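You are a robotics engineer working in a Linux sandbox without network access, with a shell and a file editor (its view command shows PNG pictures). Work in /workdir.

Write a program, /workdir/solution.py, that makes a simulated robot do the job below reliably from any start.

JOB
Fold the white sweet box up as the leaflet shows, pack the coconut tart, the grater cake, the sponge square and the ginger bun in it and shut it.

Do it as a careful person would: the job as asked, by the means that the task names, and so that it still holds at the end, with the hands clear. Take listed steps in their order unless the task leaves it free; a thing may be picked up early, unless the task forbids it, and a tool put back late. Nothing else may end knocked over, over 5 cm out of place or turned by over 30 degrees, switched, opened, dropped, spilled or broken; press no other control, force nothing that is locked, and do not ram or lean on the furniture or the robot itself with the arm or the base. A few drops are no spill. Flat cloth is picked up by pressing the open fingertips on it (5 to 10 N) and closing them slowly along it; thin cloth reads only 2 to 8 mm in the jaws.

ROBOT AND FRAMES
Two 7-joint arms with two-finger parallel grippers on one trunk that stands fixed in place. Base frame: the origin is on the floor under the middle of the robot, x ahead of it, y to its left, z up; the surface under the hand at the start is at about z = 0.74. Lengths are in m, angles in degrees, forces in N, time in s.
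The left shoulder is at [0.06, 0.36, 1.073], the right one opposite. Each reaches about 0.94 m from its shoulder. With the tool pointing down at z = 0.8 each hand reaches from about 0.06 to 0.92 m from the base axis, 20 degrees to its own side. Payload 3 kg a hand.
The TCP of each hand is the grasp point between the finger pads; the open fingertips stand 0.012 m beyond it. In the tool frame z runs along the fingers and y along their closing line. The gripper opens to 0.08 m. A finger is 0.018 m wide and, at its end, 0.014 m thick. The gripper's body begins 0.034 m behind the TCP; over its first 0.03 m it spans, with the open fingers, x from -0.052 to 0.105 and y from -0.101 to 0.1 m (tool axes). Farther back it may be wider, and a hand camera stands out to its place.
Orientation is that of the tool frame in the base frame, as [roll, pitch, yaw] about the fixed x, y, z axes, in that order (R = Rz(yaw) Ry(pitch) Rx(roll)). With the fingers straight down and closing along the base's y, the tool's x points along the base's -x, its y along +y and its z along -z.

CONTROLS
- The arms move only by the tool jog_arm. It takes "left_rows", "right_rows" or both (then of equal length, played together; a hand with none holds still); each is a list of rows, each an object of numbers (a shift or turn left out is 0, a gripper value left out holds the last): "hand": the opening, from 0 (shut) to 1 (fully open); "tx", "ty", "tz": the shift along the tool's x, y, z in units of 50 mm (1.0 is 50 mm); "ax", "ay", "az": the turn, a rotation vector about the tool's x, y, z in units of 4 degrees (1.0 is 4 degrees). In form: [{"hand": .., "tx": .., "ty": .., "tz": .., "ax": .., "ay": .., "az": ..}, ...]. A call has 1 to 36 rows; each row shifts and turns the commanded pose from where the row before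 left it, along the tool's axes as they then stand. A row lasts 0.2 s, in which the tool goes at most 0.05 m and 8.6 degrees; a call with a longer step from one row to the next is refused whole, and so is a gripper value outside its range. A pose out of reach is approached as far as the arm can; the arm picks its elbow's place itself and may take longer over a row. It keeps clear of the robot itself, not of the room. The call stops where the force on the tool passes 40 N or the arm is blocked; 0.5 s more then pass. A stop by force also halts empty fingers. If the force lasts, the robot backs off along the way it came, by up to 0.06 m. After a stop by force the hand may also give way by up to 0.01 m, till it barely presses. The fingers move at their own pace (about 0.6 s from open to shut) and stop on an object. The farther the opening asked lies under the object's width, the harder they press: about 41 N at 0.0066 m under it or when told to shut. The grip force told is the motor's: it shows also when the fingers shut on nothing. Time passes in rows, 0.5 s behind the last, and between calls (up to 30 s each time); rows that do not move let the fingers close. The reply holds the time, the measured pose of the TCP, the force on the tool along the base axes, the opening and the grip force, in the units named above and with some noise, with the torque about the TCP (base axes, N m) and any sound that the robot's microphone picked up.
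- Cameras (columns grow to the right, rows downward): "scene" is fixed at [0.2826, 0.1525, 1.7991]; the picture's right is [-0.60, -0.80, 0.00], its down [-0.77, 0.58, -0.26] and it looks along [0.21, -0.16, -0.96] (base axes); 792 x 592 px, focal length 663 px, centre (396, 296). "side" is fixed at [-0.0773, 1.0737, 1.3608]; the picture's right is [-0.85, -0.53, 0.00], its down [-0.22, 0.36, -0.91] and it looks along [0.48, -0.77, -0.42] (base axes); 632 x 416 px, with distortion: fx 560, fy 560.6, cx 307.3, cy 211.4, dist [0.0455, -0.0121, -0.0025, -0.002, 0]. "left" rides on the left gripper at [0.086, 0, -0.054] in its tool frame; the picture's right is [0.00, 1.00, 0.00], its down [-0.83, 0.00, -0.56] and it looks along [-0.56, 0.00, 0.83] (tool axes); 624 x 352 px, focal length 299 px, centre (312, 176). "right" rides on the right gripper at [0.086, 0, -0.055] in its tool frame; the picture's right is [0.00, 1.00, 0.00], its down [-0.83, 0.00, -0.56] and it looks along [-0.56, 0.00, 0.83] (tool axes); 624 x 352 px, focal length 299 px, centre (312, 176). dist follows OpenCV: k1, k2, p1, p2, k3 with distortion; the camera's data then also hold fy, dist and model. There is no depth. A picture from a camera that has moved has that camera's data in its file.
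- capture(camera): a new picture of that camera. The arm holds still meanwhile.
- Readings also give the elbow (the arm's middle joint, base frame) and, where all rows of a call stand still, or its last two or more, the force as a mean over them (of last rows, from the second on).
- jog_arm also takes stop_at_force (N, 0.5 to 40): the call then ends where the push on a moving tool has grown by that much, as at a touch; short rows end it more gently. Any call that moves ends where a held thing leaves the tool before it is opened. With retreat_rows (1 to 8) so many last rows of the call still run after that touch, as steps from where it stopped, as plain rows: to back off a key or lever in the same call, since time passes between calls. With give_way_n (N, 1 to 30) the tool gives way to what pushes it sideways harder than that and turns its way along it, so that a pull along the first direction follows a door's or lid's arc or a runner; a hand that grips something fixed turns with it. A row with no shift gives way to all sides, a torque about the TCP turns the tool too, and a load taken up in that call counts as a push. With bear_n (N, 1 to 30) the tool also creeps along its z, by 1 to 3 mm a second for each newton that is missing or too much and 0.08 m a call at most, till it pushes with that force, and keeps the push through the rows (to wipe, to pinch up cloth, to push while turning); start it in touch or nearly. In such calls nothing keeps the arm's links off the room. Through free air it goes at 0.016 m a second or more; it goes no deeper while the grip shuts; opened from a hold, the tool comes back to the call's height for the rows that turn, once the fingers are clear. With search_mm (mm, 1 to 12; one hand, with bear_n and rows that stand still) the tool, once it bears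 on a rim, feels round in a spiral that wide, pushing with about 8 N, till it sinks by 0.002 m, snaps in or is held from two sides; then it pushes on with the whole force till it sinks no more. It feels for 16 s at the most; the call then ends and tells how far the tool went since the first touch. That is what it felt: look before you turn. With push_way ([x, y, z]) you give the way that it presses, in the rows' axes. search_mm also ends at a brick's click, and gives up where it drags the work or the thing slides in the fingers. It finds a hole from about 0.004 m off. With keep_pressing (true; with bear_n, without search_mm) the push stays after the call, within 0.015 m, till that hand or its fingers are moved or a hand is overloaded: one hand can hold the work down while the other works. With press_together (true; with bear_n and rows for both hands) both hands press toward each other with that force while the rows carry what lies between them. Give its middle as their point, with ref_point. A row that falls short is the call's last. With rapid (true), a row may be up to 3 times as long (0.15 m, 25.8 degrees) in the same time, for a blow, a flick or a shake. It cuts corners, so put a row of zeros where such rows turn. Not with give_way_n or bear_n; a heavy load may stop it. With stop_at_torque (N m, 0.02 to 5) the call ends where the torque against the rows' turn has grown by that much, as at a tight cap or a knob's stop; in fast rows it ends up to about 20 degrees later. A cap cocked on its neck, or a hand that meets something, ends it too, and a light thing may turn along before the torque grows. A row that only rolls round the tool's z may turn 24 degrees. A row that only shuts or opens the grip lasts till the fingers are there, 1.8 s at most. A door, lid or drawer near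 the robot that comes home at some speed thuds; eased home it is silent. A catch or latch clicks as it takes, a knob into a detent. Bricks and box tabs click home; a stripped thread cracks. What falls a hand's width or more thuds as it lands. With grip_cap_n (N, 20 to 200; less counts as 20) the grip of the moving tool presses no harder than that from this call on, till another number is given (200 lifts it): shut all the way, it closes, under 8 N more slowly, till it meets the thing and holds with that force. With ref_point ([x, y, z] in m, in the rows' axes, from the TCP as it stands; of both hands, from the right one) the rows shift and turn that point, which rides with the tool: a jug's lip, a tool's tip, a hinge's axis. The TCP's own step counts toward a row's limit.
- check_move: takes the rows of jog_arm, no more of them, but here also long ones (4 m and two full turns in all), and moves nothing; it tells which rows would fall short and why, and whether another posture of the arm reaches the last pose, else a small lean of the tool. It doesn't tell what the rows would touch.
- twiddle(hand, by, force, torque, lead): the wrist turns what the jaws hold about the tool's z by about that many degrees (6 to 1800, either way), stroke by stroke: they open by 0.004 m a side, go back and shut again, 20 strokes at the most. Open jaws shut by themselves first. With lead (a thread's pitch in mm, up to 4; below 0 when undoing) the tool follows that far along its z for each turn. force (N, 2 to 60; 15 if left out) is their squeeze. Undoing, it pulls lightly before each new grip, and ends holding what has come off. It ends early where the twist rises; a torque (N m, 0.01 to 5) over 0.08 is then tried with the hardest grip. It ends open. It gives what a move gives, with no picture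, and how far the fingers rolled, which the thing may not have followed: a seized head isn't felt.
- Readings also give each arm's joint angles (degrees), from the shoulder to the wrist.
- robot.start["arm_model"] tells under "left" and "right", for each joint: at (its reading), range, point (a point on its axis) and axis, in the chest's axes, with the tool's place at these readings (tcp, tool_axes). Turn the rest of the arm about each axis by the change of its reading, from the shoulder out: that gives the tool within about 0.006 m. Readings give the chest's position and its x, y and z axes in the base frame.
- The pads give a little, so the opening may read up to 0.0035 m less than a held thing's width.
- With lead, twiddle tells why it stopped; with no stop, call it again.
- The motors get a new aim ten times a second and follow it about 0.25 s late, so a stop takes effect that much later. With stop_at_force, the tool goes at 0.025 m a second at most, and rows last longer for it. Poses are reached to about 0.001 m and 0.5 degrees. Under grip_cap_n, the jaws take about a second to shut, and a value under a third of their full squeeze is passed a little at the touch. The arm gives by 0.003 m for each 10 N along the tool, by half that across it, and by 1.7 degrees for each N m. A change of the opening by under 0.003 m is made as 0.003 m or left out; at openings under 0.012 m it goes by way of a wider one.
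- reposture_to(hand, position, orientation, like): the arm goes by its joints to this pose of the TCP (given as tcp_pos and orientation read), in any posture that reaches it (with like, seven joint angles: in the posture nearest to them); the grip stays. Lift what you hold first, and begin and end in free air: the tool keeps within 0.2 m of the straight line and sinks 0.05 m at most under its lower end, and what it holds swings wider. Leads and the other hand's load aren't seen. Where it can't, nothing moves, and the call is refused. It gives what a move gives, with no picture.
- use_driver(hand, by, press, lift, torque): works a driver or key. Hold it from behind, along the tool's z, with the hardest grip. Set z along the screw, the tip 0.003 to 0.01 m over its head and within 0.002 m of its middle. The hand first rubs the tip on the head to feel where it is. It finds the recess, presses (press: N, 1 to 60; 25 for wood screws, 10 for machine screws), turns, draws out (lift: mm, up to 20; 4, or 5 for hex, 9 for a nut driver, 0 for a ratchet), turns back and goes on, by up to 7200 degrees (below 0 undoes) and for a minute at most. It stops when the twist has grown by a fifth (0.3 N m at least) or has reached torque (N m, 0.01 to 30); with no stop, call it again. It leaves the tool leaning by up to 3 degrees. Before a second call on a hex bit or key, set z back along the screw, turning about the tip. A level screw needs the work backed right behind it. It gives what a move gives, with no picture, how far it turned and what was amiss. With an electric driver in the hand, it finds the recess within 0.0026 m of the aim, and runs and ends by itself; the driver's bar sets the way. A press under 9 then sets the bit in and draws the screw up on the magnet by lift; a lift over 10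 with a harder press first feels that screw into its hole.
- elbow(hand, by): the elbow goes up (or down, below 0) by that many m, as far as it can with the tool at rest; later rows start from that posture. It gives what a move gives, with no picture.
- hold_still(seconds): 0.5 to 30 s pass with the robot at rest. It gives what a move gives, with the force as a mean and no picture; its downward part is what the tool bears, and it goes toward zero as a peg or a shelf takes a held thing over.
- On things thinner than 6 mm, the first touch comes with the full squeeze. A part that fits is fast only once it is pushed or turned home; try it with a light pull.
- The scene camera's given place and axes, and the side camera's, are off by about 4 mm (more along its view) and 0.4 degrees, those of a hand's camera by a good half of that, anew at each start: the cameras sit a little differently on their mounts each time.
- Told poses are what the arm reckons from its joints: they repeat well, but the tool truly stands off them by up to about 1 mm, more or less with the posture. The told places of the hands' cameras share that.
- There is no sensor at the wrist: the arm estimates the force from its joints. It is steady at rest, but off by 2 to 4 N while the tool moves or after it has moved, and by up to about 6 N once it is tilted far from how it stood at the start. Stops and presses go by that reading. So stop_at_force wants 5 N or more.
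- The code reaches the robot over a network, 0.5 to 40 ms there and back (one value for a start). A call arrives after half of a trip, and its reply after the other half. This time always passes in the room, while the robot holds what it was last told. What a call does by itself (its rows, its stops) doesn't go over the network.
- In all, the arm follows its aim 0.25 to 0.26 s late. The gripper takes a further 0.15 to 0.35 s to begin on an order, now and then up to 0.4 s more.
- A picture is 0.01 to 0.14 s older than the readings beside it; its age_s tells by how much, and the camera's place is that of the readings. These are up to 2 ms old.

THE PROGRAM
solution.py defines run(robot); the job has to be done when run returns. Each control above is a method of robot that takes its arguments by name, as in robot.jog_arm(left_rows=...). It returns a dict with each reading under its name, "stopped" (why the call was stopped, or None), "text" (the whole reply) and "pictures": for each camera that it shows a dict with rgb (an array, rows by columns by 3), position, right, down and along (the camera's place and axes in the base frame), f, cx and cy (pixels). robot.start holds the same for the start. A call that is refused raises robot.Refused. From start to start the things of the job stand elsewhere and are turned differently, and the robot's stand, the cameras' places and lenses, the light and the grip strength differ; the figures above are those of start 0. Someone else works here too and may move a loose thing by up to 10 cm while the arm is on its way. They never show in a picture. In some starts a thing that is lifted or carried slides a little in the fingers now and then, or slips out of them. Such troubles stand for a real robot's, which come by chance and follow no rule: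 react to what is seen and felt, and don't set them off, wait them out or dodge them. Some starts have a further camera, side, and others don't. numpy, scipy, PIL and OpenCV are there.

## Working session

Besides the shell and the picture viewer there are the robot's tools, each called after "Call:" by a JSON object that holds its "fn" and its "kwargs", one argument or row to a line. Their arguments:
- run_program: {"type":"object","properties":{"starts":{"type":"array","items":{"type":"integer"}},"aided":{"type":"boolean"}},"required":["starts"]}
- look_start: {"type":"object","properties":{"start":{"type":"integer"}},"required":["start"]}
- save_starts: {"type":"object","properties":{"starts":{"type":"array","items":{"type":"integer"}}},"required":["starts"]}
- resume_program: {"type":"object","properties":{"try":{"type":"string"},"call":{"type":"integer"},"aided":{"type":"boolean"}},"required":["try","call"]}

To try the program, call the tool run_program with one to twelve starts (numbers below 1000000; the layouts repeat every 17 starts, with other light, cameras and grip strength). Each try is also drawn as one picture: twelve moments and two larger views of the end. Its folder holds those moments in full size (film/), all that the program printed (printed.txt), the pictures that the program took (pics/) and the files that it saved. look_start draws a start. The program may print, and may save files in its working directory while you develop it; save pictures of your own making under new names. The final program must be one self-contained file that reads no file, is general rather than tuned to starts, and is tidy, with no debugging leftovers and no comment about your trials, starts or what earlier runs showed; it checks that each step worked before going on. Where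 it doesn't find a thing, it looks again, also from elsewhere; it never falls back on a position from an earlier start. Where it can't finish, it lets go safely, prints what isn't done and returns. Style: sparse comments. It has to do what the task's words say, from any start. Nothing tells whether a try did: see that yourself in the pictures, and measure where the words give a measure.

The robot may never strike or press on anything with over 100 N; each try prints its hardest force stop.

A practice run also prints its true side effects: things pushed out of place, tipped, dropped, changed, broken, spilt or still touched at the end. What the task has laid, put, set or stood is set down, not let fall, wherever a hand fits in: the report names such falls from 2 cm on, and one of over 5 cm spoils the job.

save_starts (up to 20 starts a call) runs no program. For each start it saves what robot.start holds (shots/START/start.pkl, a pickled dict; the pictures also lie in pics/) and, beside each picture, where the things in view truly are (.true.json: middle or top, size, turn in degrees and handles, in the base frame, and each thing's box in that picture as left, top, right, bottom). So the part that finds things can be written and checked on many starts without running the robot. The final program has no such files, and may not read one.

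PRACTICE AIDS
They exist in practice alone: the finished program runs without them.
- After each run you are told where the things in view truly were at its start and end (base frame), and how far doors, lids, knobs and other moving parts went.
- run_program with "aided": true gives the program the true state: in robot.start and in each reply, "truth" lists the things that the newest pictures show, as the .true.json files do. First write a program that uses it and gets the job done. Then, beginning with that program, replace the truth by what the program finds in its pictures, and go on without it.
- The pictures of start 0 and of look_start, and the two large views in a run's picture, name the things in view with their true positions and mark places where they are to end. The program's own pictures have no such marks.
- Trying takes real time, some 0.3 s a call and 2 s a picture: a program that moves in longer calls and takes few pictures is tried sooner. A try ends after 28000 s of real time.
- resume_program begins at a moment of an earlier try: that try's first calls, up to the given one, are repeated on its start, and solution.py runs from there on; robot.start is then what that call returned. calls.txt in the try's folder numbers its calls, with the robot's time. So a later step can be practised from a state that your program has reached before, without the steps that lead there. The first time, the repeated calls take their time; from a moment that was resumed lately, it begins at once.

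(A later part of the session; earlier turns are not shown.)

```bash
cd /workdir; ls; ls dev runs | head -100; cat dev/lib1.py
```

```text
dev
pics
runs
shots
solution.py
start0
dev:
clear.py
geo.py
kin.py
lay.py
lib0.py
lib1.py
mont.py
rect.py
starts.py
t1.py
t10.py
t11.py
t12.py
t13.py
t14.py
t15.py
t16.py
t2.py
t3.py
t4.py
t5.py
t6.py
t7.py
t8.py
t9.py

runs:
002_start3
003_start3
004_start3
005_start3
006_start3
007_start3
008_start3
009_start3
010_start3
011_start3
012_start3
013_start3
014_start3
015_start3
016_start3
017_start3
018_start3
019_start3
020_start3
021_start3
022_start3
023_start3
024_start3
025_start3
026_start3
027_start3
import numpy as np, cv2, json, os
from scipy.spatial.transform import Rotation as Rot
np.set_printoptions(suppress=True, precision=1, linewidth=160)

def rpy(o): return Rot.from_euler('xyz', o, degrees=True).as_matrix()
def rot(axis, deg):
    a=np.array(axis,float); return Rot.from_rotvec(a/np.linalg.norm(a)*np.radians(deg)).as_matrix()
def Rx(d): return rot([1,0,0],d)
def Ry(d): return rot([0,1,0],d)
def Rz(d): return rot([0,0,1],d)
DOWN=np.diag([-1.,1,-1])
V=lambda *a: np.array(a,float)
sind=lambda a: np.sin(np.radians(a)); cosd=lambda a: np.cos(np.radians(a))
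LOG=open('log.txt','w'); QLOG=open('q.jsonl','w')
def log(*a): print(*a,file=LOG,flush=True)
SHORT={'right side':'RS','left side':'LS','right back ear':'RB','left back ear':'LB','right front ear':'RF','left front ear':'LF','front wall':'FW','wall top':'WT','inner wall':'IW','back wall':'BW','lid':'LID','lid flap':'FL','right lid wing':'RW','left lid wing':'LW'}

class Halt(Exception): pass
def run(robot):
    b=Bot(robot)
    try: main(b)
    except Halt: b.st('halt','left','right'); b.cap('scene')

class Bot:
    """mm, box frame"""
    def __init__(s, robot):
        s.r=robot; s.last=robot.start; s.truth={}; s.n=0; s.seen=set()
        s.note(robot.start)
        s.cmd={h:(np.array(s.last[h+'_tcp_pos'])*1000, rpy(s.last[h+'_orientation'])) for h in ('left','right')}
        s.c=np.zeros(3); s.Z=np.eye(3)
    def note(s, rep):
        if 'left_tcp_pos' in rep: s.last=rep
        s.seen=set()
        for t in rep.get('truth') or []: s.truth[t['name']]=t; s.seen.add(t['name'])
        return rep
    def frame(s,x=None,y=None,yaw=None):
        if x is None:
            B=s.truth['white sweet box']; x,y=np.array(B['centre'][:2])*1000; yaw=B['yaw']
            ys=[]
            for a,b_,off in (('left side','right side',0),('front wall','back wall',-90),('inner wall','lid',-90)):
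                a,b_='white sweet box '+a,'white sweet box '+b_
                if a in s.seen and b_ in s.seen and (off==0 or 'front' in a or abs(s.truth[a]['now'])+abs(s.truth[b_]['now'])<2):
                    d=np.array(s.truth[b_]['pivot'])-s.truth[a]['pivot']; ys.append(np.degrees(np.arctan2(d[1],d[0]))+off)
            yaw=np.mean([yaw]+[q for q in ys if abs(q-yaw)<1])
        s.c=V(x,y,740); s.Z=Rz(yaw); log('frame',x,y,round(yaw,2))
    def pose(s,h): return s.Z.T@(np.array(s.last[h+'_tcp_pos'])*1000-s.c), s.Z.T@rpy(s.last[h+'_orientation'])
    def aim(s,h): p,R=s.cmd[h]; return s.Z.T@(p-s.c), s.Z.T@R
    def force(s,h): return s.Z.T@s.last[h+'_ft_force']
    def st(s,tag,*hs):
        B=s.truth.get('white sweet box')
        bx='' if B is None else f"box{s.Z.T@(np.array(B['centre'])*1000-s.c)} {B['yaw']} t{B['tilt']}"
        log(s.n,tag,*[f"{h[0]}{s.pose(h)[0]} e{s.pose(h)[0]-s.aim(h)[0]} F{s.force(h)} w{s.last[h+'_width']*1000:.1f}/{s.last[h+'_grip_force']:.0f}" for h in hs],' '.join(f"{SHORT[k[16:]]}{'' if k in s.seen else '?'}={t['now']}" for k,t in s.truth.items() if 'now' in t and abs(t['now'])>0.9),bx)
    def path(s,left=None,right=None,step=40,turn=7,lw=None,rw=None,**kw):
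        tg={h:t for h,t in (('left',left),('right',right)) if t is not None}
        rows={h:[] for h in tg}
        for i in range(max(len(t) for t in tg.values())):
            n=1; goal={}
            for h,t in tg.items():
                q,Q=t[min(i,len(t)-1)]; q=s.c+s.Z@np.array(q,float); Q=s.Z@Q; goal[h]=(q,Q); p,R=s.cmd[h]
                n=max(n,int(np.ceil(np.linalg.norm(q-p)/step-1e-6)),int(np.ceil(np.degrees(Rot.from_matrix(R.T@Q).magnitude())/turn-1e-6)))
            for h,(q,Q) in goal.items():
                p,R=s.cmd[h]; rv=Rot.from_matrix(R.T@Q).as_rotvec()/n; d=(q-p)/n
                for k in range(n):
                    t=R.T@d/50; a=np.degrees(rv)/4
                    rows[h].append(dict(tx=t[0],ty=t[1],tz=t[2],ax=a[0],ay=a[1],az=a[2]))
                    R=R@Rot.from_rotvec(rv).as_matrix()
                s.cmd[h]=(q,Q)
        n=len(next(iter(rows.values())))
        for h,w in (('left',lw),('right',rw)):
            if w is not None:
                for r in rows.setdefault(h,[{} for _ in range(n)]): r['hand']=w/80
        for i in range(0,n,36):
            rep=s.note(s.r.jog_arm(**{k+'_rows':[{a:float(b) for a,b in r.items()} for r in v[i:i+36]] for k,v in rows.items()},**kw)); s.n+=1
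            print(json.dumps(dict(n=s.n,stop=rep['stopped'],rows={k:v[i:i+36] for k,v in rows.items()},**{k:rep[k] for k in rep if k.startswith(('left_','right_'))})),file=QLOG,flush=True)
            extra=[l for l in rep['text'].split('\n') if not l.startswith(('t:','left_','right_','chest','stopped','left joints','right joints'))]
            if extra: log(s.n,'TEXT',extra)
            if rep['stopped']:
                log(s.n,'STOP',rep['stopped'])
                for h in tg: s.cmd[h]=(np.array(s.last[h+'_tcp_pos'])*1000, rpy(s.last[h+'_orientation']))
                if 'stop_at_force' not in kw: raise Halt
                break
        return rep
    def go(s,left=None,right=None,**kw):
        if left is None and right is None: left=s.aim('left')
        return s.path(left=left and [left],right=right and [right],**kw)
    def shift(s,h,d,**kw):
        p,R=s.aim(h); return s.go(**{h:(p+d,R)},**kw)
    def cap(s,c): s.n+=1; return s.note(s.r.capture(camera=c))['pictures'][c]
    def wait(s,t): s.n+=1; return s.note(s.r.hold_still(seconds=t))
def at(point,off,R): return (np.array(point,float)-R@np.array(off,float),R)
def _grip(s,h,w,**kw):
    rep=s.note(s.r.jog_arm(**{h+'_rows':[{'hand':w/80}]},**kw)); s.n+=1
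    if rep['stopped']: log('GRIPSTOP',rep['stopped'])
    return rep
Bot.grip=_grip
T=lambda yaw,lean=0: Rz(yaw)@Ry(lean)@DOWN
def ang(b,k): return b.truth['white sweet box '+k]['now']

from scipy.spatial import ConvexHull
def finger(w=0): return np.array([(sx*x,sy*(w/2+y),z) for x,y,z in ((9,14,12),(9.5,15,-6),(10.5,26,-34)) for sx in (1,-1) for sy in (1,-1)])
def lean_on(out,along,pts,low,R,w=0,one=False):
    """TCP such that the fingers, lowest point at height low, touch the outline pts (d,z) coming from +out"""
    P=finger(w)
    if one: P=P[P[:,1]*(R[:,1]@out)>0]
    P=P@R.T; z=low-P[:,2].min(); Q=np.c_[P@out,P[:,2]+z]; eq=ConvexHull(Q).equations; eq=eq[eq[:,0]<-1e-6]
    pts=np.array(pts,float); pts=pts[pts[:,1]>=low-1e-6]
    left=(-(eq[:,2]+np.outer(pts[:,1],eq[:,1]))/eq[:,0]).max(1)
    return (out*(pts[:,0]-left).max()+along+V(0,0,z),R)
def face(a,h=81.5,L=48.5,z0=1.5):
    r=np.linspace(0,L,200); return np.c_[h+r*cosd(a)+1.5*sind(a),z0+r*sind(a)-1.5*cosd(a)]

def foot(u,v,z,R,w=0):
    P=finger(w)[:4]@R.T; return (V(u,v,z-P[:,2].min())-R[:,2]*12*V(1,1,0),R)
def up(pose,dz,du=0,dv=0): return (pose[0]+V(du,dv,dz),pose[1])
def press(b,h,u,v,R,D=7,w=0,z=3):
    p=foot(u,v,z,R,w); b.go(**{h:up(p,70)},**{h[0]+'w':w}); b.go(**{h:up(p,5)}); b.go(**{h:up(p,-D)},step=3); b.st('hold',h)
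H=T(-90)
```

```bash
cd /workdir; cat dev/t16.py; cat dev/kin.py; cat dev/clear.py
```

```text
Q=T(225,35)
def over(b,h,s,v,phi,top=135):
    o=V(s,0,0); al=V(0,v,0)
    R=lambda a: Ry(s*np.interp(a,(45,100),(3,22)))@Rx(phi)@H
    f=lambda a: lean_on(o,al,face(a),max(1.5,1.5+38*sind(a)-1.5*cosd(a)-5*max(0,cosd(a))),R(a),55,True)
    b.go(**{h:up(f(12),60,s*6)},**{h[0]+'w':55}); b.go(**{h:up(f(12),6,s*6)}); b.go(**{h:up(f(12),0,s*5)},step=3)
    b.path(**{h:[up(f(a),0,-s*2) for a in (14,22,30,38,45)]},step=5); b.st('45','left','right')
    b.path(**{h:[up(f(a),0,-s) for a in (55,65,75,90,100,110,120,128,top)]},step=8); b.st('top','left','right')
    b.path(**{h:[f(a) for a in (120,105,90,80)]+[up(f(80),5,s*8)]},step=15); b.st('rel')
def main(b):
    b.frame(500.2,208,-7.3)
    b.go(left=(V(135,50,200),T(-45)),right=(V(-50,-300,200),T(110)))
    pad=lambda u,z: at((u,0,z),(0,22.5,12),Ry(3.7)@H)
    b.go(left=pad(138,60),lw=45); b.go(left=pad(135,6))
    press(b,'right',-100,-35,Q)
    b.go(left=pad(135,0.2),step=3)
    def e(a,sq): return pad((211.5-sq)*cosd(a)-81.5+1.5*sind(a),0.2+(211.5-sq)*sind(a))
    b.go(left=e(0,5),step=2); b.st('sq','left','right')
    b.path(left=[e(a,5) for a in (2,5,9)],step=6)
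    b.path(left=[e(a,4) for a in (15,22,29,35,41)],step=10); b.st('top','left','right')
    b.path(left=[e(a,4) for a in (29,22,15)]+[e(12,-8)],step=20); b.st('down','left','right')
    b.shift('right',V(0,0,20),step=4); b.go(left=pad(138,70),right=up(b.aim('right'),50)); b.st('rel'); b.frame()
    press(b,'left',100,0,T(0,15),w=60)
    over(b,'right',-1,-35,25)
    G=Rx(25)@H
    def g(t): return (V(81.5-163*cosd(t),-35,1.5+163*sind(t)+30),G)
    b.go(right=g(0),rw=40); b.grip('right',0); b.st('pinch','right')
    b.path(right=[g(t) for t in (8,16,24,32,42)],step=10); b.st('top','left','right'); b.cap('side')
    b.path(right=[g(t) for t in (32,24,16)],step=20); b.shift('left',V(0,0,30),step=6); b.path(right=[g(t) for t in (8,0)],step=10); b.grip('right',40); b.st('rel','right')
    b.go(left=up(b.aim('left'),50),right=up(b.aim('right'),50)); b.frame()
    p=lean_on(V(-1,0,0),V(0,-35,0),face(90),2,Q); b.go(right=up(p,60,-6),rw=0); b.go(right=up(p,0,-3)); b.go(right=p)
    over(b,'left',1,-25,0)
    b.go(left=up(b.aim('left'),60),right=up(b.aim('right'),70,-10)); b.st('end'); b.cap('side')
import numpy as np
from scipy.spatial.transform import Rotation as Rot
DH=[(0,0,0),(0,0,-90),(0,316,90),(82.5,0,90),(-82.5,384,-90),(0,0,90),(88,0,90)]
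SH={'left':np.array([60,360,1073.]),'right':np.array([60,-360,1073.])}
SG={'left':np.array([-1,1,-1,-1,-1,-1,-1.]),'right':np.array([1,1,1,-1,1,-1,1.])}
MIR=np.array([1,-1,1.])
Q0=np.array([0,0,0,0,0,180,45.])
LIM=np.array([[-164,164],[-99,99],[-164,164],[6,174],[-164,164],[-33,179],[-209,119.]])
def fk(h,q):
    qp=np.radians(SG[h]*q+Q0); T=np.eye(4); T[:3,3]=SH[h]; out=[]
    for (a,d,al),t in zip(DH,qp):
        ca,sa,ct,st=np.cos(np.radians(al)),np.sin(np.radians(al)),np.cos(t),np.sin(t)
        T=T@np.array([[ct,-st,0,a],[st*ca,ct*ca,-sa,-d*sa],[st*sa,ct*sa,ca,d*ca],[0,0,0,1]]); out.append(T)
    c=np.sqrt(.5)
    out.append(T@np.array([[-c,-c,0,0],[c,-c,0,0],[0,0,1,207],[0,0,0,1]]))
    return out

# link frame, from, to, radius
CAPS=[(1,(0,0,-70),(0,0,70),62),(1,(0,0,0),(0,-190,0),60),(2,(0,0,-120),(0,0,-70),58),(2,(0,0,-70),(82,55,0),56),
      (3,(0,0,-58),(0,0,58),56),(3,(0,0,55),(-82,75,0),56),(4,(0,0,-300),(0,0,-220),57),(4,(0,15,-215),(0,55,-150),50),
      (4,(0,70,-150),(0,90,-20),34),(4,(0,45,0),(0,82,0),50),(5,(0,0,-10),(0,0,15),50),(5,(20,0,10),(88,0,5),48),(5,(88,-25,0),(88,45,0),47),
      (6,(0,0,50),(0,0,75),46),(6,(30,30,82),(58,58,82),27),
      (7,(0,-75,-95),(0,75,-95),32),(7,(0,-78,-58),(0,78,-58),26),(7,(88,0,-55),(30,0,-88),20),(7,(-38,0,-58),(-38,0,-75),22)]
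def spheres():
    out=[]
    for k,a,b,r in CAPS:
        a,b=np.array(a,float),np.array(b,float); n=int(np.ceil(np.linalg.norm(b-a)/(0.6*r)))+1
        out+=[(k,*(a+(b-a)*t),r) for t in np.linspace(0,1,n)]
    return np.array(out)
SP=spheres(); SK=SP[:,0].astype(int); SR=SP[:,4]; SL=np.c_[SP[:,1:4],np.ones(len(SP))]
def body(h,q):
    F=np.array(fk('right',q)); return np.einsum('nij,nj->ni',F[SK],SL)[:,:3]*(MIR if h=='left' else 1)
def gap(ql,qr):
    A,B=body('left',ql),body('right',qr)
    D=np.linalg.norm(A[:,None]-B[None],axis=2)-SR[:,None]-SR[None]; i,j=np.unravel_index(D.argmin(),D.shape)
    return D[i,j],SK[i],SK[j]
def jac(h,F):
    z=np.array([f[:3,2] for f in F[:7]])*SG[h][:,None]; o=np.array([f[:3,3] for f in F[:7]])
    return np.vstack([np.cross(z,F[7][:3,3]-o).T/200,z.T])
def ik(h,q,p,R,n=30,ref=None,g=0.0):
    q=np.array(q,float)
    for i in range(n):
        F=fk(h,q); e=np.r_[(p-F[7][:3,3])/200,Rot.from_matrix(R@F[7][:3,:3].T).as_rotvec()]
        J=jac(h,F); Ji=J.T@np.linalg.inv(J@J.T+1e-4*np.eye(6)); d=Ji@e
        if ref is not None: d+=g*(np.eye(7)-Ji@J)@np.radians(ref-q)
        d*=min(1,0.3/max(np.abs(d).max(),1e-9)); q=np.clip(q+np.degrees(d),LIM[:,0],LIM[:,1])
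        if np.abs(d).max()<1e-4: break
    return q,np.linalg.norm(e)*200

def _rz(t):
    c,s=np.cos(t),np.sin(t); o=np.zeros_like(t); return np.stack([c,-s,o,s,c,o,o,o,o+1],-1).reshape(*np.shape(t),3,3)
_RX=np.array([[1,0,0],[0,0,-1],[0,1,0.]])
def postures(h,p,R,dq=5):
    """all postures for a pose, sampled over q7; returns q (n,7) and sphere centres (n,m,3)"""
    if h=='left': p=p*MIR; R=R*np.outer(MIR,MIR)
    q7=np.arange(-204,115,dq,dtype=float); c=np.sqrt(.5)
    R7=R@np.array([[-c,-c,0],[c,-c,0],[0,0,1]]).T; o7=p-207*R[:,2]
    R6=R7@_rz(-np.radians(q7+45))@_RX.T; Wc=o7-88*R6[:,:,0]; d=SH['right']-Wc
    L1,L2=np.hypot(82.5,316),np.hypot(82.5,384)
    ca=(L1**2+L2**2-(d*d).sum(1))/(2*L1*L2); ok=np.abs(ca)<1
    q4=np.arccos(np.clip(ca,-1,1))+np.arctan2(316,82.5)+np.arctan2(384,82.5)-2*np.pi
    sx=-82.5*np.cos(q4)-316*np.sin(q4)+82.5; sy=82.5*np.sin(q4)-316*np.cos(q4)-384
    s6=np.einsum('nji,nj->ni',R6,d); s5=s6[:,2]/sx; ok&=np.abs(s5)<1; out=[]
    for q5 in (np.arcsin(np.clip(s5,-1,1)),(2*np.pi-np.arcsin(np.clip(s5,-1,1)))%(2*np.pi)-np.pi):
        q6=(np.arctan2(sy,sx*np.cos(q5))-np.arctan2(s6[:,1],s6[:,0]))%(2*np.pi)
        R5=R6@_rz(-q6)@_RX.T; R4=R5@_rz(-q5)@_RX; R3=R4@_rz(-q4)@_RX.T
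        q2=np.arccos(R3[:,2,2]); q1=np.arctan2(R3[:,1,2],R3[:,0,2]); q3=np.arctan2(R3[:,2,1],-R3[:,2,0])
        q=np.degrees(np.stack([q1,q2,q3,-q4,q5,np.pi-q6,np.radians(q7)],1))
        good=ok&((q>LIM[:,0]+5)&(q<LIM[:,1]-5)).all(1)
        o3=SH['right']+316*R3[:,:,2]; o4=o3+82.5*R3[:,:,0]; R2=R3@_rz(-q3)@_RX.T; n=len(q)
        Rs=np.stack([R2,R2,R3,R4,R5,R6,np.broadcast_to(R7,R6.shape),np.broadcast_to(R,R6.shape)],1)
        Os=np.stack([o3*0+SH['right'],o3*0+SH['right'],o3,o4,Wc,Wc,o3*0+o7,o3*0+p],1)
        P=np.einsum('nmij,mj->nmi',Rs[good][:,SK],SL[:,:3])+Os[good][:,SK]
        out.append((q[good],P*(MIR if h=='left' else 1),o4[good]))
    return [np.concatenate(x) for x in zip(*out)]
def gaps(A,B):
    m=SK>=3; A=A[:,m]; B=B[:,m]; r=SR[m]
    a=A.reshape(-1,3); b=B.reshape(-1,3)
    D=np.sqrt(np.maximum((a*a).sum(1)[:,None]+(b*b).sum(1)[None]-2*a@b.T,0)).reshape(len(A),len(r),len(B),len(r))
    return (D-r[None,:,None,None]-r).min((1,3))
import sys,json; sys.path.insert(0,'/workdir/dev')
from kin import *; from geo import *; from starts import *
BOX=[(533,143,5),(382,224,-16),(517,191,50),(500,208,-7),(650,253,14),(615,233,-31),(603,341,6),(593,156,24),(594,172,26),(636,156,10),(635,219,5),(574,115,11),(570,195,19),(597,219,11),(564,172,41),(601,178,-2),(609,234,-19)]
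def W(B,pose): Z=Rz(B[2]); return V(B[0],B[1],740)+Z@pose[0],Z@pose[1]
def best(B,l,r,nat=False):
    a=postures('left',*W(B,l),dq=8); b=postures('right',*W(B,r),dq=8)
    def f(x):
        q=x[0]; ok=(x[2][:,2]>1150)&(np.abs(q[:,4])<(100))&(q[:,3]>25)
        if nat and ok.any(): 
            c=np.where(ok,np.abs(q[:,2]),999); ok=c==c.min()
        return x[0][ok],x[1][ok]
    a,b=f(a),f(b)
    if not len(a[0]) or not len(b[0]): return -99
    return gaps(a[1],b[1]).max()
if __name__=='__main__':
  for name,l,r in [
    ('far x',(V(139,25,12),DOWN),(V(-35,-25,15),DOWN)),
    ('far x lean',(V(139,25,12),DOWN),at((-35,-25,3),(8,0,12),Ry(-20)@DOWN)),
    ('far x lean45',(V(139,25,12),DOWN),at((-35,-25,3),(8,0,12),Rz(45)@Ry(-25)@DOWN)),
    ('far pad',(V(90,10,12),Rz(-90)@DOWN),at((-50,-35,3),(8,0,12),Rz(45)@Ry(-25)@DOWN)),
    ('near x',(V(35,25,15),DOWN),(V(-139,-25,12),DOWN)),
    ('near x lean',at((35,25,3),(-8,0,12),Ry(20)@DOWN),(V(-139,-25,12),DOWN)),
    ('near x lean45',at((35,25,3),(-8,0,12),Rz(45)@Ry(25)@DOWN),(V(-139,-25,12),DOWN)),
    ]:
    print(f'{name:14}',' '.join(f'{best(B,l,r):4.0f}' for B in BOX))
    print(f'{"   nat":14}',' '.join(f'{best(B,l,r,1):4.0f}' for B in BOX))
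```

View /workdir/start0/pics/000_scene.png

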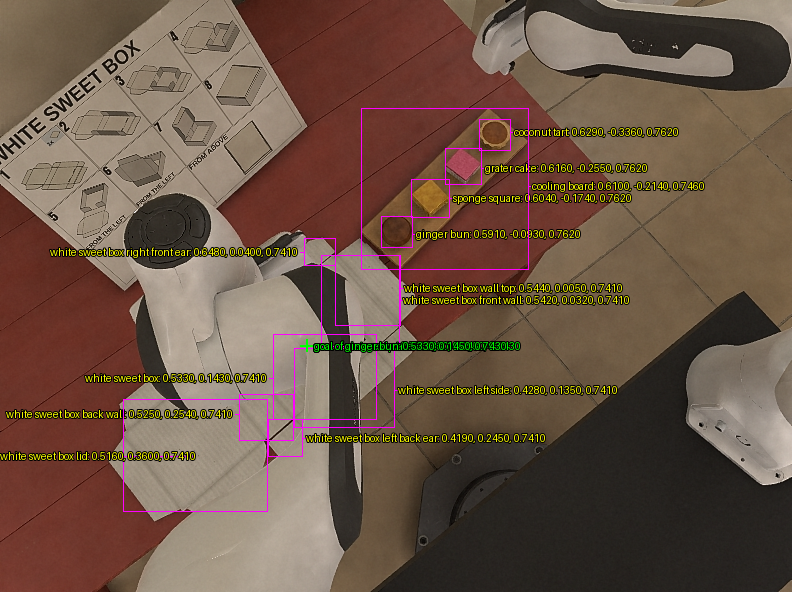

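View /workdir/start0/pics/000_side.png

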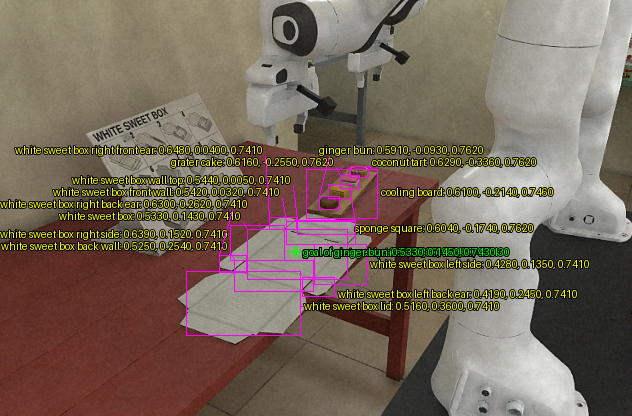

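```bash
cd /workdir; cat dev/t11.py; echo ------; cat dev/t12.py; echo -----; cat runs/018_start3/log.txt | cut -c1-260; ls runs/018_start3 runs/018_start3/*/ | head -50; cat dev/rect.py dev/starts.py dev/mont.py
```

```text
def main(b):
    b.frame(500.2,208,-7.3)
    H=Rz(-90)@DOWN
    b.go(left=(V(145,100,200),DOWN),lw=80)
    RR=Rz(45)@Ry(-25)@DOWN
    b.go(right=at((-50,-35,100),(8,0,12),RR),rw=70)
    b.go(right=at((-50,-35,8),(8,0,12),RR))
    b.go(right=at((-50,-35,-7),(8,0,12),RR),step=3); b.shift('right',V(4,0,0)); b.st('hold','right')
    R=Ry(2.6)@H; off=(0,40,12); v=10
    def e(a,sq): return at((81.5+48.5*cosd(a)+1.5*sind(a)-sq,v,0.2+48.5*sind(a)),off,R)
    b.go(left=at((140,v,60),off,R))
    b.go(left=at((134,v,5),off,R),step=15); b.go(left=at((134,v,0.2),off,R),step=2)
    for top,t in ((8,0),(8,5),(14,0),(14,5),(22,0),(30,0)):
        b.go(left=e(0,7),step=3)
        b.path(left=[e(a,7.5) for a in np.linspace(0,top,top//5+2)[1:]],step=6); b.st(f'lift{top}','left','right')
        if t: b.wait(t); b.st('  held','left')
        b.path(left=[e(top/2,3),at((134,v,3),off,R),at((134,v,0.2),off,R)],step=8); b.st('  rel')
    b.frame(); v=25
    R=Ry(20)@H; off=(0,15,12)
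    b.go(left=at((136,v,5.8),off,R),lw=30)
    def f(a):
        C=V(81.5+48.5*cosd(a)+1.5*sind(a),v,1.5+48.5*sind(a)-1.5*cosd(a))
        if a<=70: return at(C-min(12,(C[2]-5.8)/cosd(20))*V(sind(20),0,cosd(20))-V(2,0,0),off,R)
        return at(C-12*V(cosd(a),0,sind(a))-V(1,0,0),off,R)
    a0=8
    for a,t in ((30,0),(45,0),(45,8),(60,0),(90,0),(110,0),(110,10),(130,0)):
        b.path(left=[f(x) for x in np.arange(a0,a+1,6)]+[f(a)],step=8); b.st(f'push{a}','left')
        if t: b.wait(t); b.st('  held','left')
        a0=max(8,a-50); b.path(left=[f(x) for x in np.linspace(a,a0,5)[1:]],step=15); b.st('  rel'); b.wait(3); b.st('  rel3')
    b.wait(25); b.st('  rel28')
    b.cap('side')
------
T=lambda yaw,lean=0: Rz(yaw)@Ry(lean)@DOWN
def ang(b,k): return b.truth['white sweet box '+k]['now']
def press(b,h,pt,off,R,depth,w):
    kw={h[0]+'w':w}
    b.go(**{h:at(V(*pt)+V(0,0,90),off,R)},**kw); b.go(**{h:at(V(*pt)+V(0,0,5),off,R)})
    b.go(**{h:at(V(*pt)-V(0,0,depth),off,R)},step=3); b.st('hold',h)
def side(b,s,name):
    P=lambda u,v,z: (V(s*(u+8.7),v,z+12),DOWN)
    C=lambda a: V(81.5+48.5*cosd(a)+1.5*sind(a),1.5+48.5*sind(a)-1.5*cosd(a))
    v=-50
    b.go(left=P(134,v,90),lw=0); b.go(left=P(134,v,5)); b.go(left=P(134,v,0.3),step=2); b.st('down','left')
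    for top in (18,30,30):
        b.go(left=P(130-8,v,0.3),step=3)
        b.path(left=[P(C(a)[0]-8,v,C(a)[1]+0.3) for a in np.linspace(0,top,top//5+2)[1:]],step=6); b.st(f'lift{top}','left','right')
        b.path(left=[P(C(top/2)[0]-3,v,C(top/2)[1]),P(134,v,3),P(134,v,0.3)],step=8); b.st('  rel')
        if ang(b,name)>10: break
    else: raise Halt
    b.frame(); v=0
    b.go(left=P(136,v,2),lw=80)
    def f(a):
        if a<=85: return P(C(a)[0]-2,v,max(2,C(a)[1]-10))
        return P(81.5+38*cosd(a)+1.5*sind(a)-1.5,v,1.5+38*sind(a)-1.5*cosd(a))
    b.path(left=[f(a) for a in (15,25,35,45)],step=8); b.st('45','left','right')
    b.path(left=[f(a) for a in (55,65,75,85,95,105,115,125,135)],step=8); b.st('135','left','right')
    b.path(left=[f(a) for a in (120,105,90)]+[P(95,v,45),P(95,v,80)],step=15); b.st('  rel'); b.frame()
def ear(b,h,s,e):
    """s: side, e: +1 back, -1 front"""
    v0=84 if e>0 else -83
    def f(a,r=40,n=1.5+13): return (V(s*(81.5-r*sind(a)+n*cosd(a)),v0+e*(r*cosd(a)+n*sind(a)),25+12),T(0))
    p,R=f(0,n=24); b.go(**{h:(p+V(0,0,50),R)},**{h[0]+'w':0}); b.go(**{h:(p,R)})
    def g(a,r=40): return f(a,r,1.5+8.7*abs(cosd(a))+14*abs(sind(a))-0.5)
    b.path(**{h:[g(a) for a in (0,15,30,45,60,75,90)]},step=15); b.st('ear90',h)
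    b.path(**{h:[g(a) for a in (105,120,135)]},step=15); b.st('ear135',h)
    b.path(**{h:[g(a) for a in (115,95,75)]},step=20); b.shift(h,V(0,0,50)); b.st('  rel')
def main(b):
    b.frame(500.2,208,-7.3)
    b.go(left=(V(139,50,200),DOWN))
    press(b,'right',(0,-168,3),(8,0,12),T(90,-12),8,80)
    side(b,1,'right side')
    side(b,-1,'left side')
    ear(b,'left',-1,1); ear(b,'left',1,1)
    b.cap('side')
    b.shift('right',V(0,0,100)); b.frame(); b.go(right=(V(0,-200,130),DOWN))
    press(b,'left',(0,160,3),(0,0,12),T(-90),6,80)
    ear(b,'right',-1,-1); ear(b,'right',1,-1)
    b.shift('left',V(0,0,100)); b.cap('side'); b.cap('left'); b.st('end')
-----
frame 500.2 208 -7.3
5 hold r[-46.6 -32.1  17.5] e[-2.1  1.4 10.2] r[0.2 0.1 0.1] F[-4.3 -1.6 17. ] w70.0/0  box[1.7 1.2 1. ] -7.0 t0
10 lift8 l[88.7 12.2 21.6] e[5.9 2.2 0.8] r[ 0.1 -0.8  0.4] F[15.7  2.5 -1.2] w80.2/0 r[-47.9 -31.7  17.4] e[-3.4  1.7 10.1] r[0.2 0.1 0.5] F[-7.  -4.7 20.5] w69.6/0 RS=9.5 box[-0.6  3.   1. ] -6.0 t0
11   rel RS=1.2 box[0.4 3.1 1. ] -6.0 t0
13 lift8 l[88.6 11.5 21.3] e[5.7 1.5 0.5] r[ 0.1 -0.6  0.3] F[14.6 -0.1 -1.8] w80.2/0 r[-48.  -30.7  17.3] e[-3.5  2.7 10. ] r[0.2 0.1 0.6] F[-6.  -2.5 19.4] w69.6/0 RS=10.0 box[-0.7  3.9  1. ] -6.0 t0
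14   held l[88.4 11.7 21.3] e[5.6 1.7 0.5] r[ 0.1 -0.6  0.3] F[14.   0.1 -1.3] w80.2/0 RS=10.1 box[-1.7  3.8  1. ] -6.0 t0
15   rel RS=1.0 box[-0.7  3.9  1. ] -6.0 t0
17 lift14 l[87.2 10.3 26.4] e[5.2 0.3 0.7] r[ 0.1 -0.6  0.3] F[14.9  1.1 -2.9] w80.2/0 r[-48.  -30.3  17.3] e[-3.6  3.2 10. ] r[ 0.3 -0.   0.6] F[-5.4 -1.3 18.9] w69.6/0 RS=15.9 box[-1.7  3.8  1. ] -6.0 t0
18   rel RS=2.3 box[-0.7  3.9  1. ] -6.0 t0
20 lift14 l[86.6 10.7 26.7] e[4.6 0.7 1. ] r[ 0.1 -0.6  0.2] F[13.4  0.9 -0.6] w79.9/0 r[-48.  -30.   17.3] e[-3.5  3.4 10. ] r[ 0.3 -0.   0.6] F[-5.8 -0.6 19.5] w69.6/0 RS=17.7 box[-1.8  4.8  1. ] -5.0 t0
21   held l[86.6 10.8 26.5] e[4.6 0.8 0.8] r[ 0.  -0.6  0.2] F[12.5  1.4  0.3] w79.9/0 RS=17.4 box[-1.8  4.8  1. ] -5.0 t0
22   rel RS=6.2 box[-1.8  4.8  1. ] -5.0 t0
24 lift22 l[84.  10.3 31.9] e[ 3.9  0.3 -0.3] r[ 0.1 -0.4  0.1] F[11.2  0.9 -2.6] w79.9/1 r[-48.  -29.7  17.3] e[-3.6  3.7 10. ] r[ 0.3 -0.1  0.7] F[-6.1 -0.4 19.6] w69.6/0 RS=26.4 box[-1.8  4.8  1. ] -5.0 t0
25   rel RS=9.0 box[-1.8  4.8  1. ] -5.0 t0
27 lift30 l[78.9  9.4 37. ] e[ 1.6 -0.6 -1.3] r[ 0.1 -0.  -0.1] F[ 6.  -0.  -4.2] w79.9/0 r[-47.8 -29.7  17.3] e[-3.4  3.7 10. ] r[ 0.3 -0.1  0.6] F[-5.   0.9 18.4] w69.6/0 RS=37.9 box[-1.8  4.8  1. ] -5.0 t0
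28   rel RS=15.5 box[-1.8  4.8  1. ] -5.0 t0
frame 499.0 213.0 -4.97
30 push30 l[112.4  25.2  30.5] e[4.3 0.2 0.9] r[-0.  -0.4 -0. ] F[ 8.4 -1.5 -1.1] w30.7/4 RS=26.3 box[0. 0. 1.] -5.0 t0
31   rel RS=15.6 box[0. 0. 1.] -5.0 t0
32   rel3 RS=15.6 box[1.  0.1 1. ] -5.0 t0
33 push45 l[105.4  25.1  41.2] e[4.7 0.1 1.3] r[-0.  -0.4 -0. ] F[ 9.5 -1.3 -1.2] w30.7/4 RS=42.0 box[1.  0.1 1. ] -5.0 t0
34   rel RS=17.7 box[1.  0.1 1. ] -5.0 t0
35   rel3 RS=17.7 box[1.  0.1 1. ] -5.0 t0
36 push45 l[104.2  25.2  40.6] e[3.4 0.2 0.7] r[-0.  -0.2 -0. ] F[ 5.9  1.1 -1.7] w30.4/3 RS=43.4 box[1.  0.1 1. ] -5.0 t0
37   held l[104.1  25.3  40.6] e[3.3 0.3 0.7] r[-0.  -0.2 -0. ] F[ 5.4  1.7 -1.2] w30.4/3 RS=43.6 box[1.  0.1 1. ] -5.0 t0
38   rel RS=23.0 box[1.  0.1 1. ] -5.0 t0
39   rel3 RS=23.0 box[1.  0.1 1. ] -5.0 t0
40 push60 l[91.3 24.6 46.1] e[ 0.4 -0.4 -1.8] r[ 0.1  0.2 -0. ] F[ 5.3 -1.  -2.2] w30.4/1 RS=61.2 box[1.  0.1 1. ] -5.0 t0
41   rel RS=27.8 box[1.  0.1 1. ] -5.0 t0
42   rel3 RS=27.8 box[1.  0.1 1. ] -5.0 t0
43 push90 l[73.6 25.1 52.6] e[ 1.6  0.1 -1.8] r[ 0.1 -0.1  0.1] F[ 5.9  0.9 -2.4] w30.4/3 RS=89.1 box[1.  0.1 1. ] -5.0 t0
44   rel RS=43.1 box[1.  0.1 1. ] -5.0 t0
45   rel3 RS=43.1 box[1.  0.1 1. ] -5.0 t0
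46 push110 l[61.4 24.9 52.4] e[ 1.9 -0.1 -0.3] r[ 0.  -0.3  0.1] F[5.7 1.3 0.4] w30.4/2 RS=109.1 box[1.  0.1 1. ] -5.0 t0
47   rel RS=62.6 box[1.  0.1 1. ] -5.0 t0
48   rel3 RS=62.5 box[1.  0.1 1. ] -5.0 t0
49 push110 l[61.6 24.7 52.8] e[ 2.2 -0.3  0.1] r[ 0.  -0.2  0.1] F[ 7.6  0.4 -0.4] w30.4/2 RS=109.0 box[1.  0.1 1. ] -5.0 t0
50   held l[61.4 24.7 52.8] e[ 2.  -0.3  0.1] r[ 0.  -0.2  0.1] F[ 7.   0.4 -0.2] w30.4/3 RS=109.3 box[1.  0.1 1. ] -5.0 t0
51   rel RS=63.9 box[1.  0.1 1. ] -5.0 t0
52   rel3 RS=63.9 box[1.  0.1 1. ] -5.0 t0
53 push130 l[49.8 24.7 47.5] e[ 1.6 -0.3  0.7] r[-0.  -0.3 -0. ] F[6.8 0.5 0.4] w30.4/1 RS=129.2 box[1.  0.1 1. ] -5.0 t0
54   rel RS=82.9 box[1.  0.1 1. ] -5.0 t0
55   rel3 RS=82.9 box[1.  0.1 1. ] -5.0 t0
56   rel28 RS=83.0 box[2.  0.2 1. ] -5.0 t0
runs/018_start3:
calls.txt
film
film.png
log.txt
pics
printed.txt
q.jsonl
solution.py

runs/018_start3/film/:
00_0s.png
01_13s.png
02_18s.png
03_33s.png
04_45s.png
05_58s.png
06_65s.png
07_83s.png
08_99s.png
09_118s.png
10_126s.png
11_156s.png

runs/018_start3/pics/:
000_left.json
000_left.png
000_right.json
000_right.png
000_scene.json
000_scene.png
000_side.json
000_side.png
075_side.json
075_side.png
import numpy as np, cv2, json, sys
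def load(path):
    c=json.load(open(path.replace('.png','.json'))); c={k:(np.array(v) if isinstance(v,list) else v) for k,v in c.items()}
    c['rgb']=cv2.imread(path)[:,:,::-1].copy(); return c
def proj(c,P):
    d=P-c['position']; z=d@c['along']; x=d@c['right']/z; y=d@c['down']/z
    if 'dist' in c:
        k1,k2,p1,p2,k3=c['dist']; r=x*x+y*y; g=1+k1*r+k2*r*r+k3*r**3
        x,y=x*g+2*p1*x*y+p2*(r+2*x*x),y*g+p1*(r+2*y*y)+2*p2*x*y
    return np.stack([c['f']*x+c['cx'],c.get('fy',c['f'])*y+c['cy']],-1)
def rect(c,o,yaw,ur,vr,res,z=0.743):
    u=np.arange(ur[0],ur[1],res); v=np.arange(vr[0],vr[1],res)
    V,U=np.meshgrid(v,u); a=np.radians(yaw)
    P=np.stack([o[0]+U*np.cos(a)-V*np.sin(a),o[1]+U*np.sin(a)+V*np.cos(a),U*0+z],-1)
    m=(proj(c,P)-0.5).astype(np.float32)
    return cv2.remap(c['rgb'],m[...,0],m[...,1],cv2.INTER_CUBIC)
import json,glob
def truth(i):
    d={}
    for f in glob.glob(f'/workdir/shots/{i}/pics/*.true.json'):
        for t in json.load(open(f))['things']: d[t['name']]=t
    return d
import sys
from PIL import Image
def mont(files,out,cols=2,scale=1.0,rot=0):
    ims=[Image.open(f).convert('RGB').rotate(rot) for f in files]
    ims=[i.resize((int(i.width*scale),int(i.height*scale)),Image.LANCZOS) for i in ims]
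    w=max(i.width for i in ims);h=max(i.height for i in ims)
    W=Image.new('RGB',(w*cols,h*((len(ims)+cols-1)//cols)))
    for j,i in enumerate(ims): W.paste(i,((j%cols)*w,(j//cols)*h))
    W.save(out)
if __name__=='__main__':
    mont(sys.argv[5:],sys.argv[1],int(sys.argv[2]),float(sys.argv[3]),int(sys.argv[4]))
```

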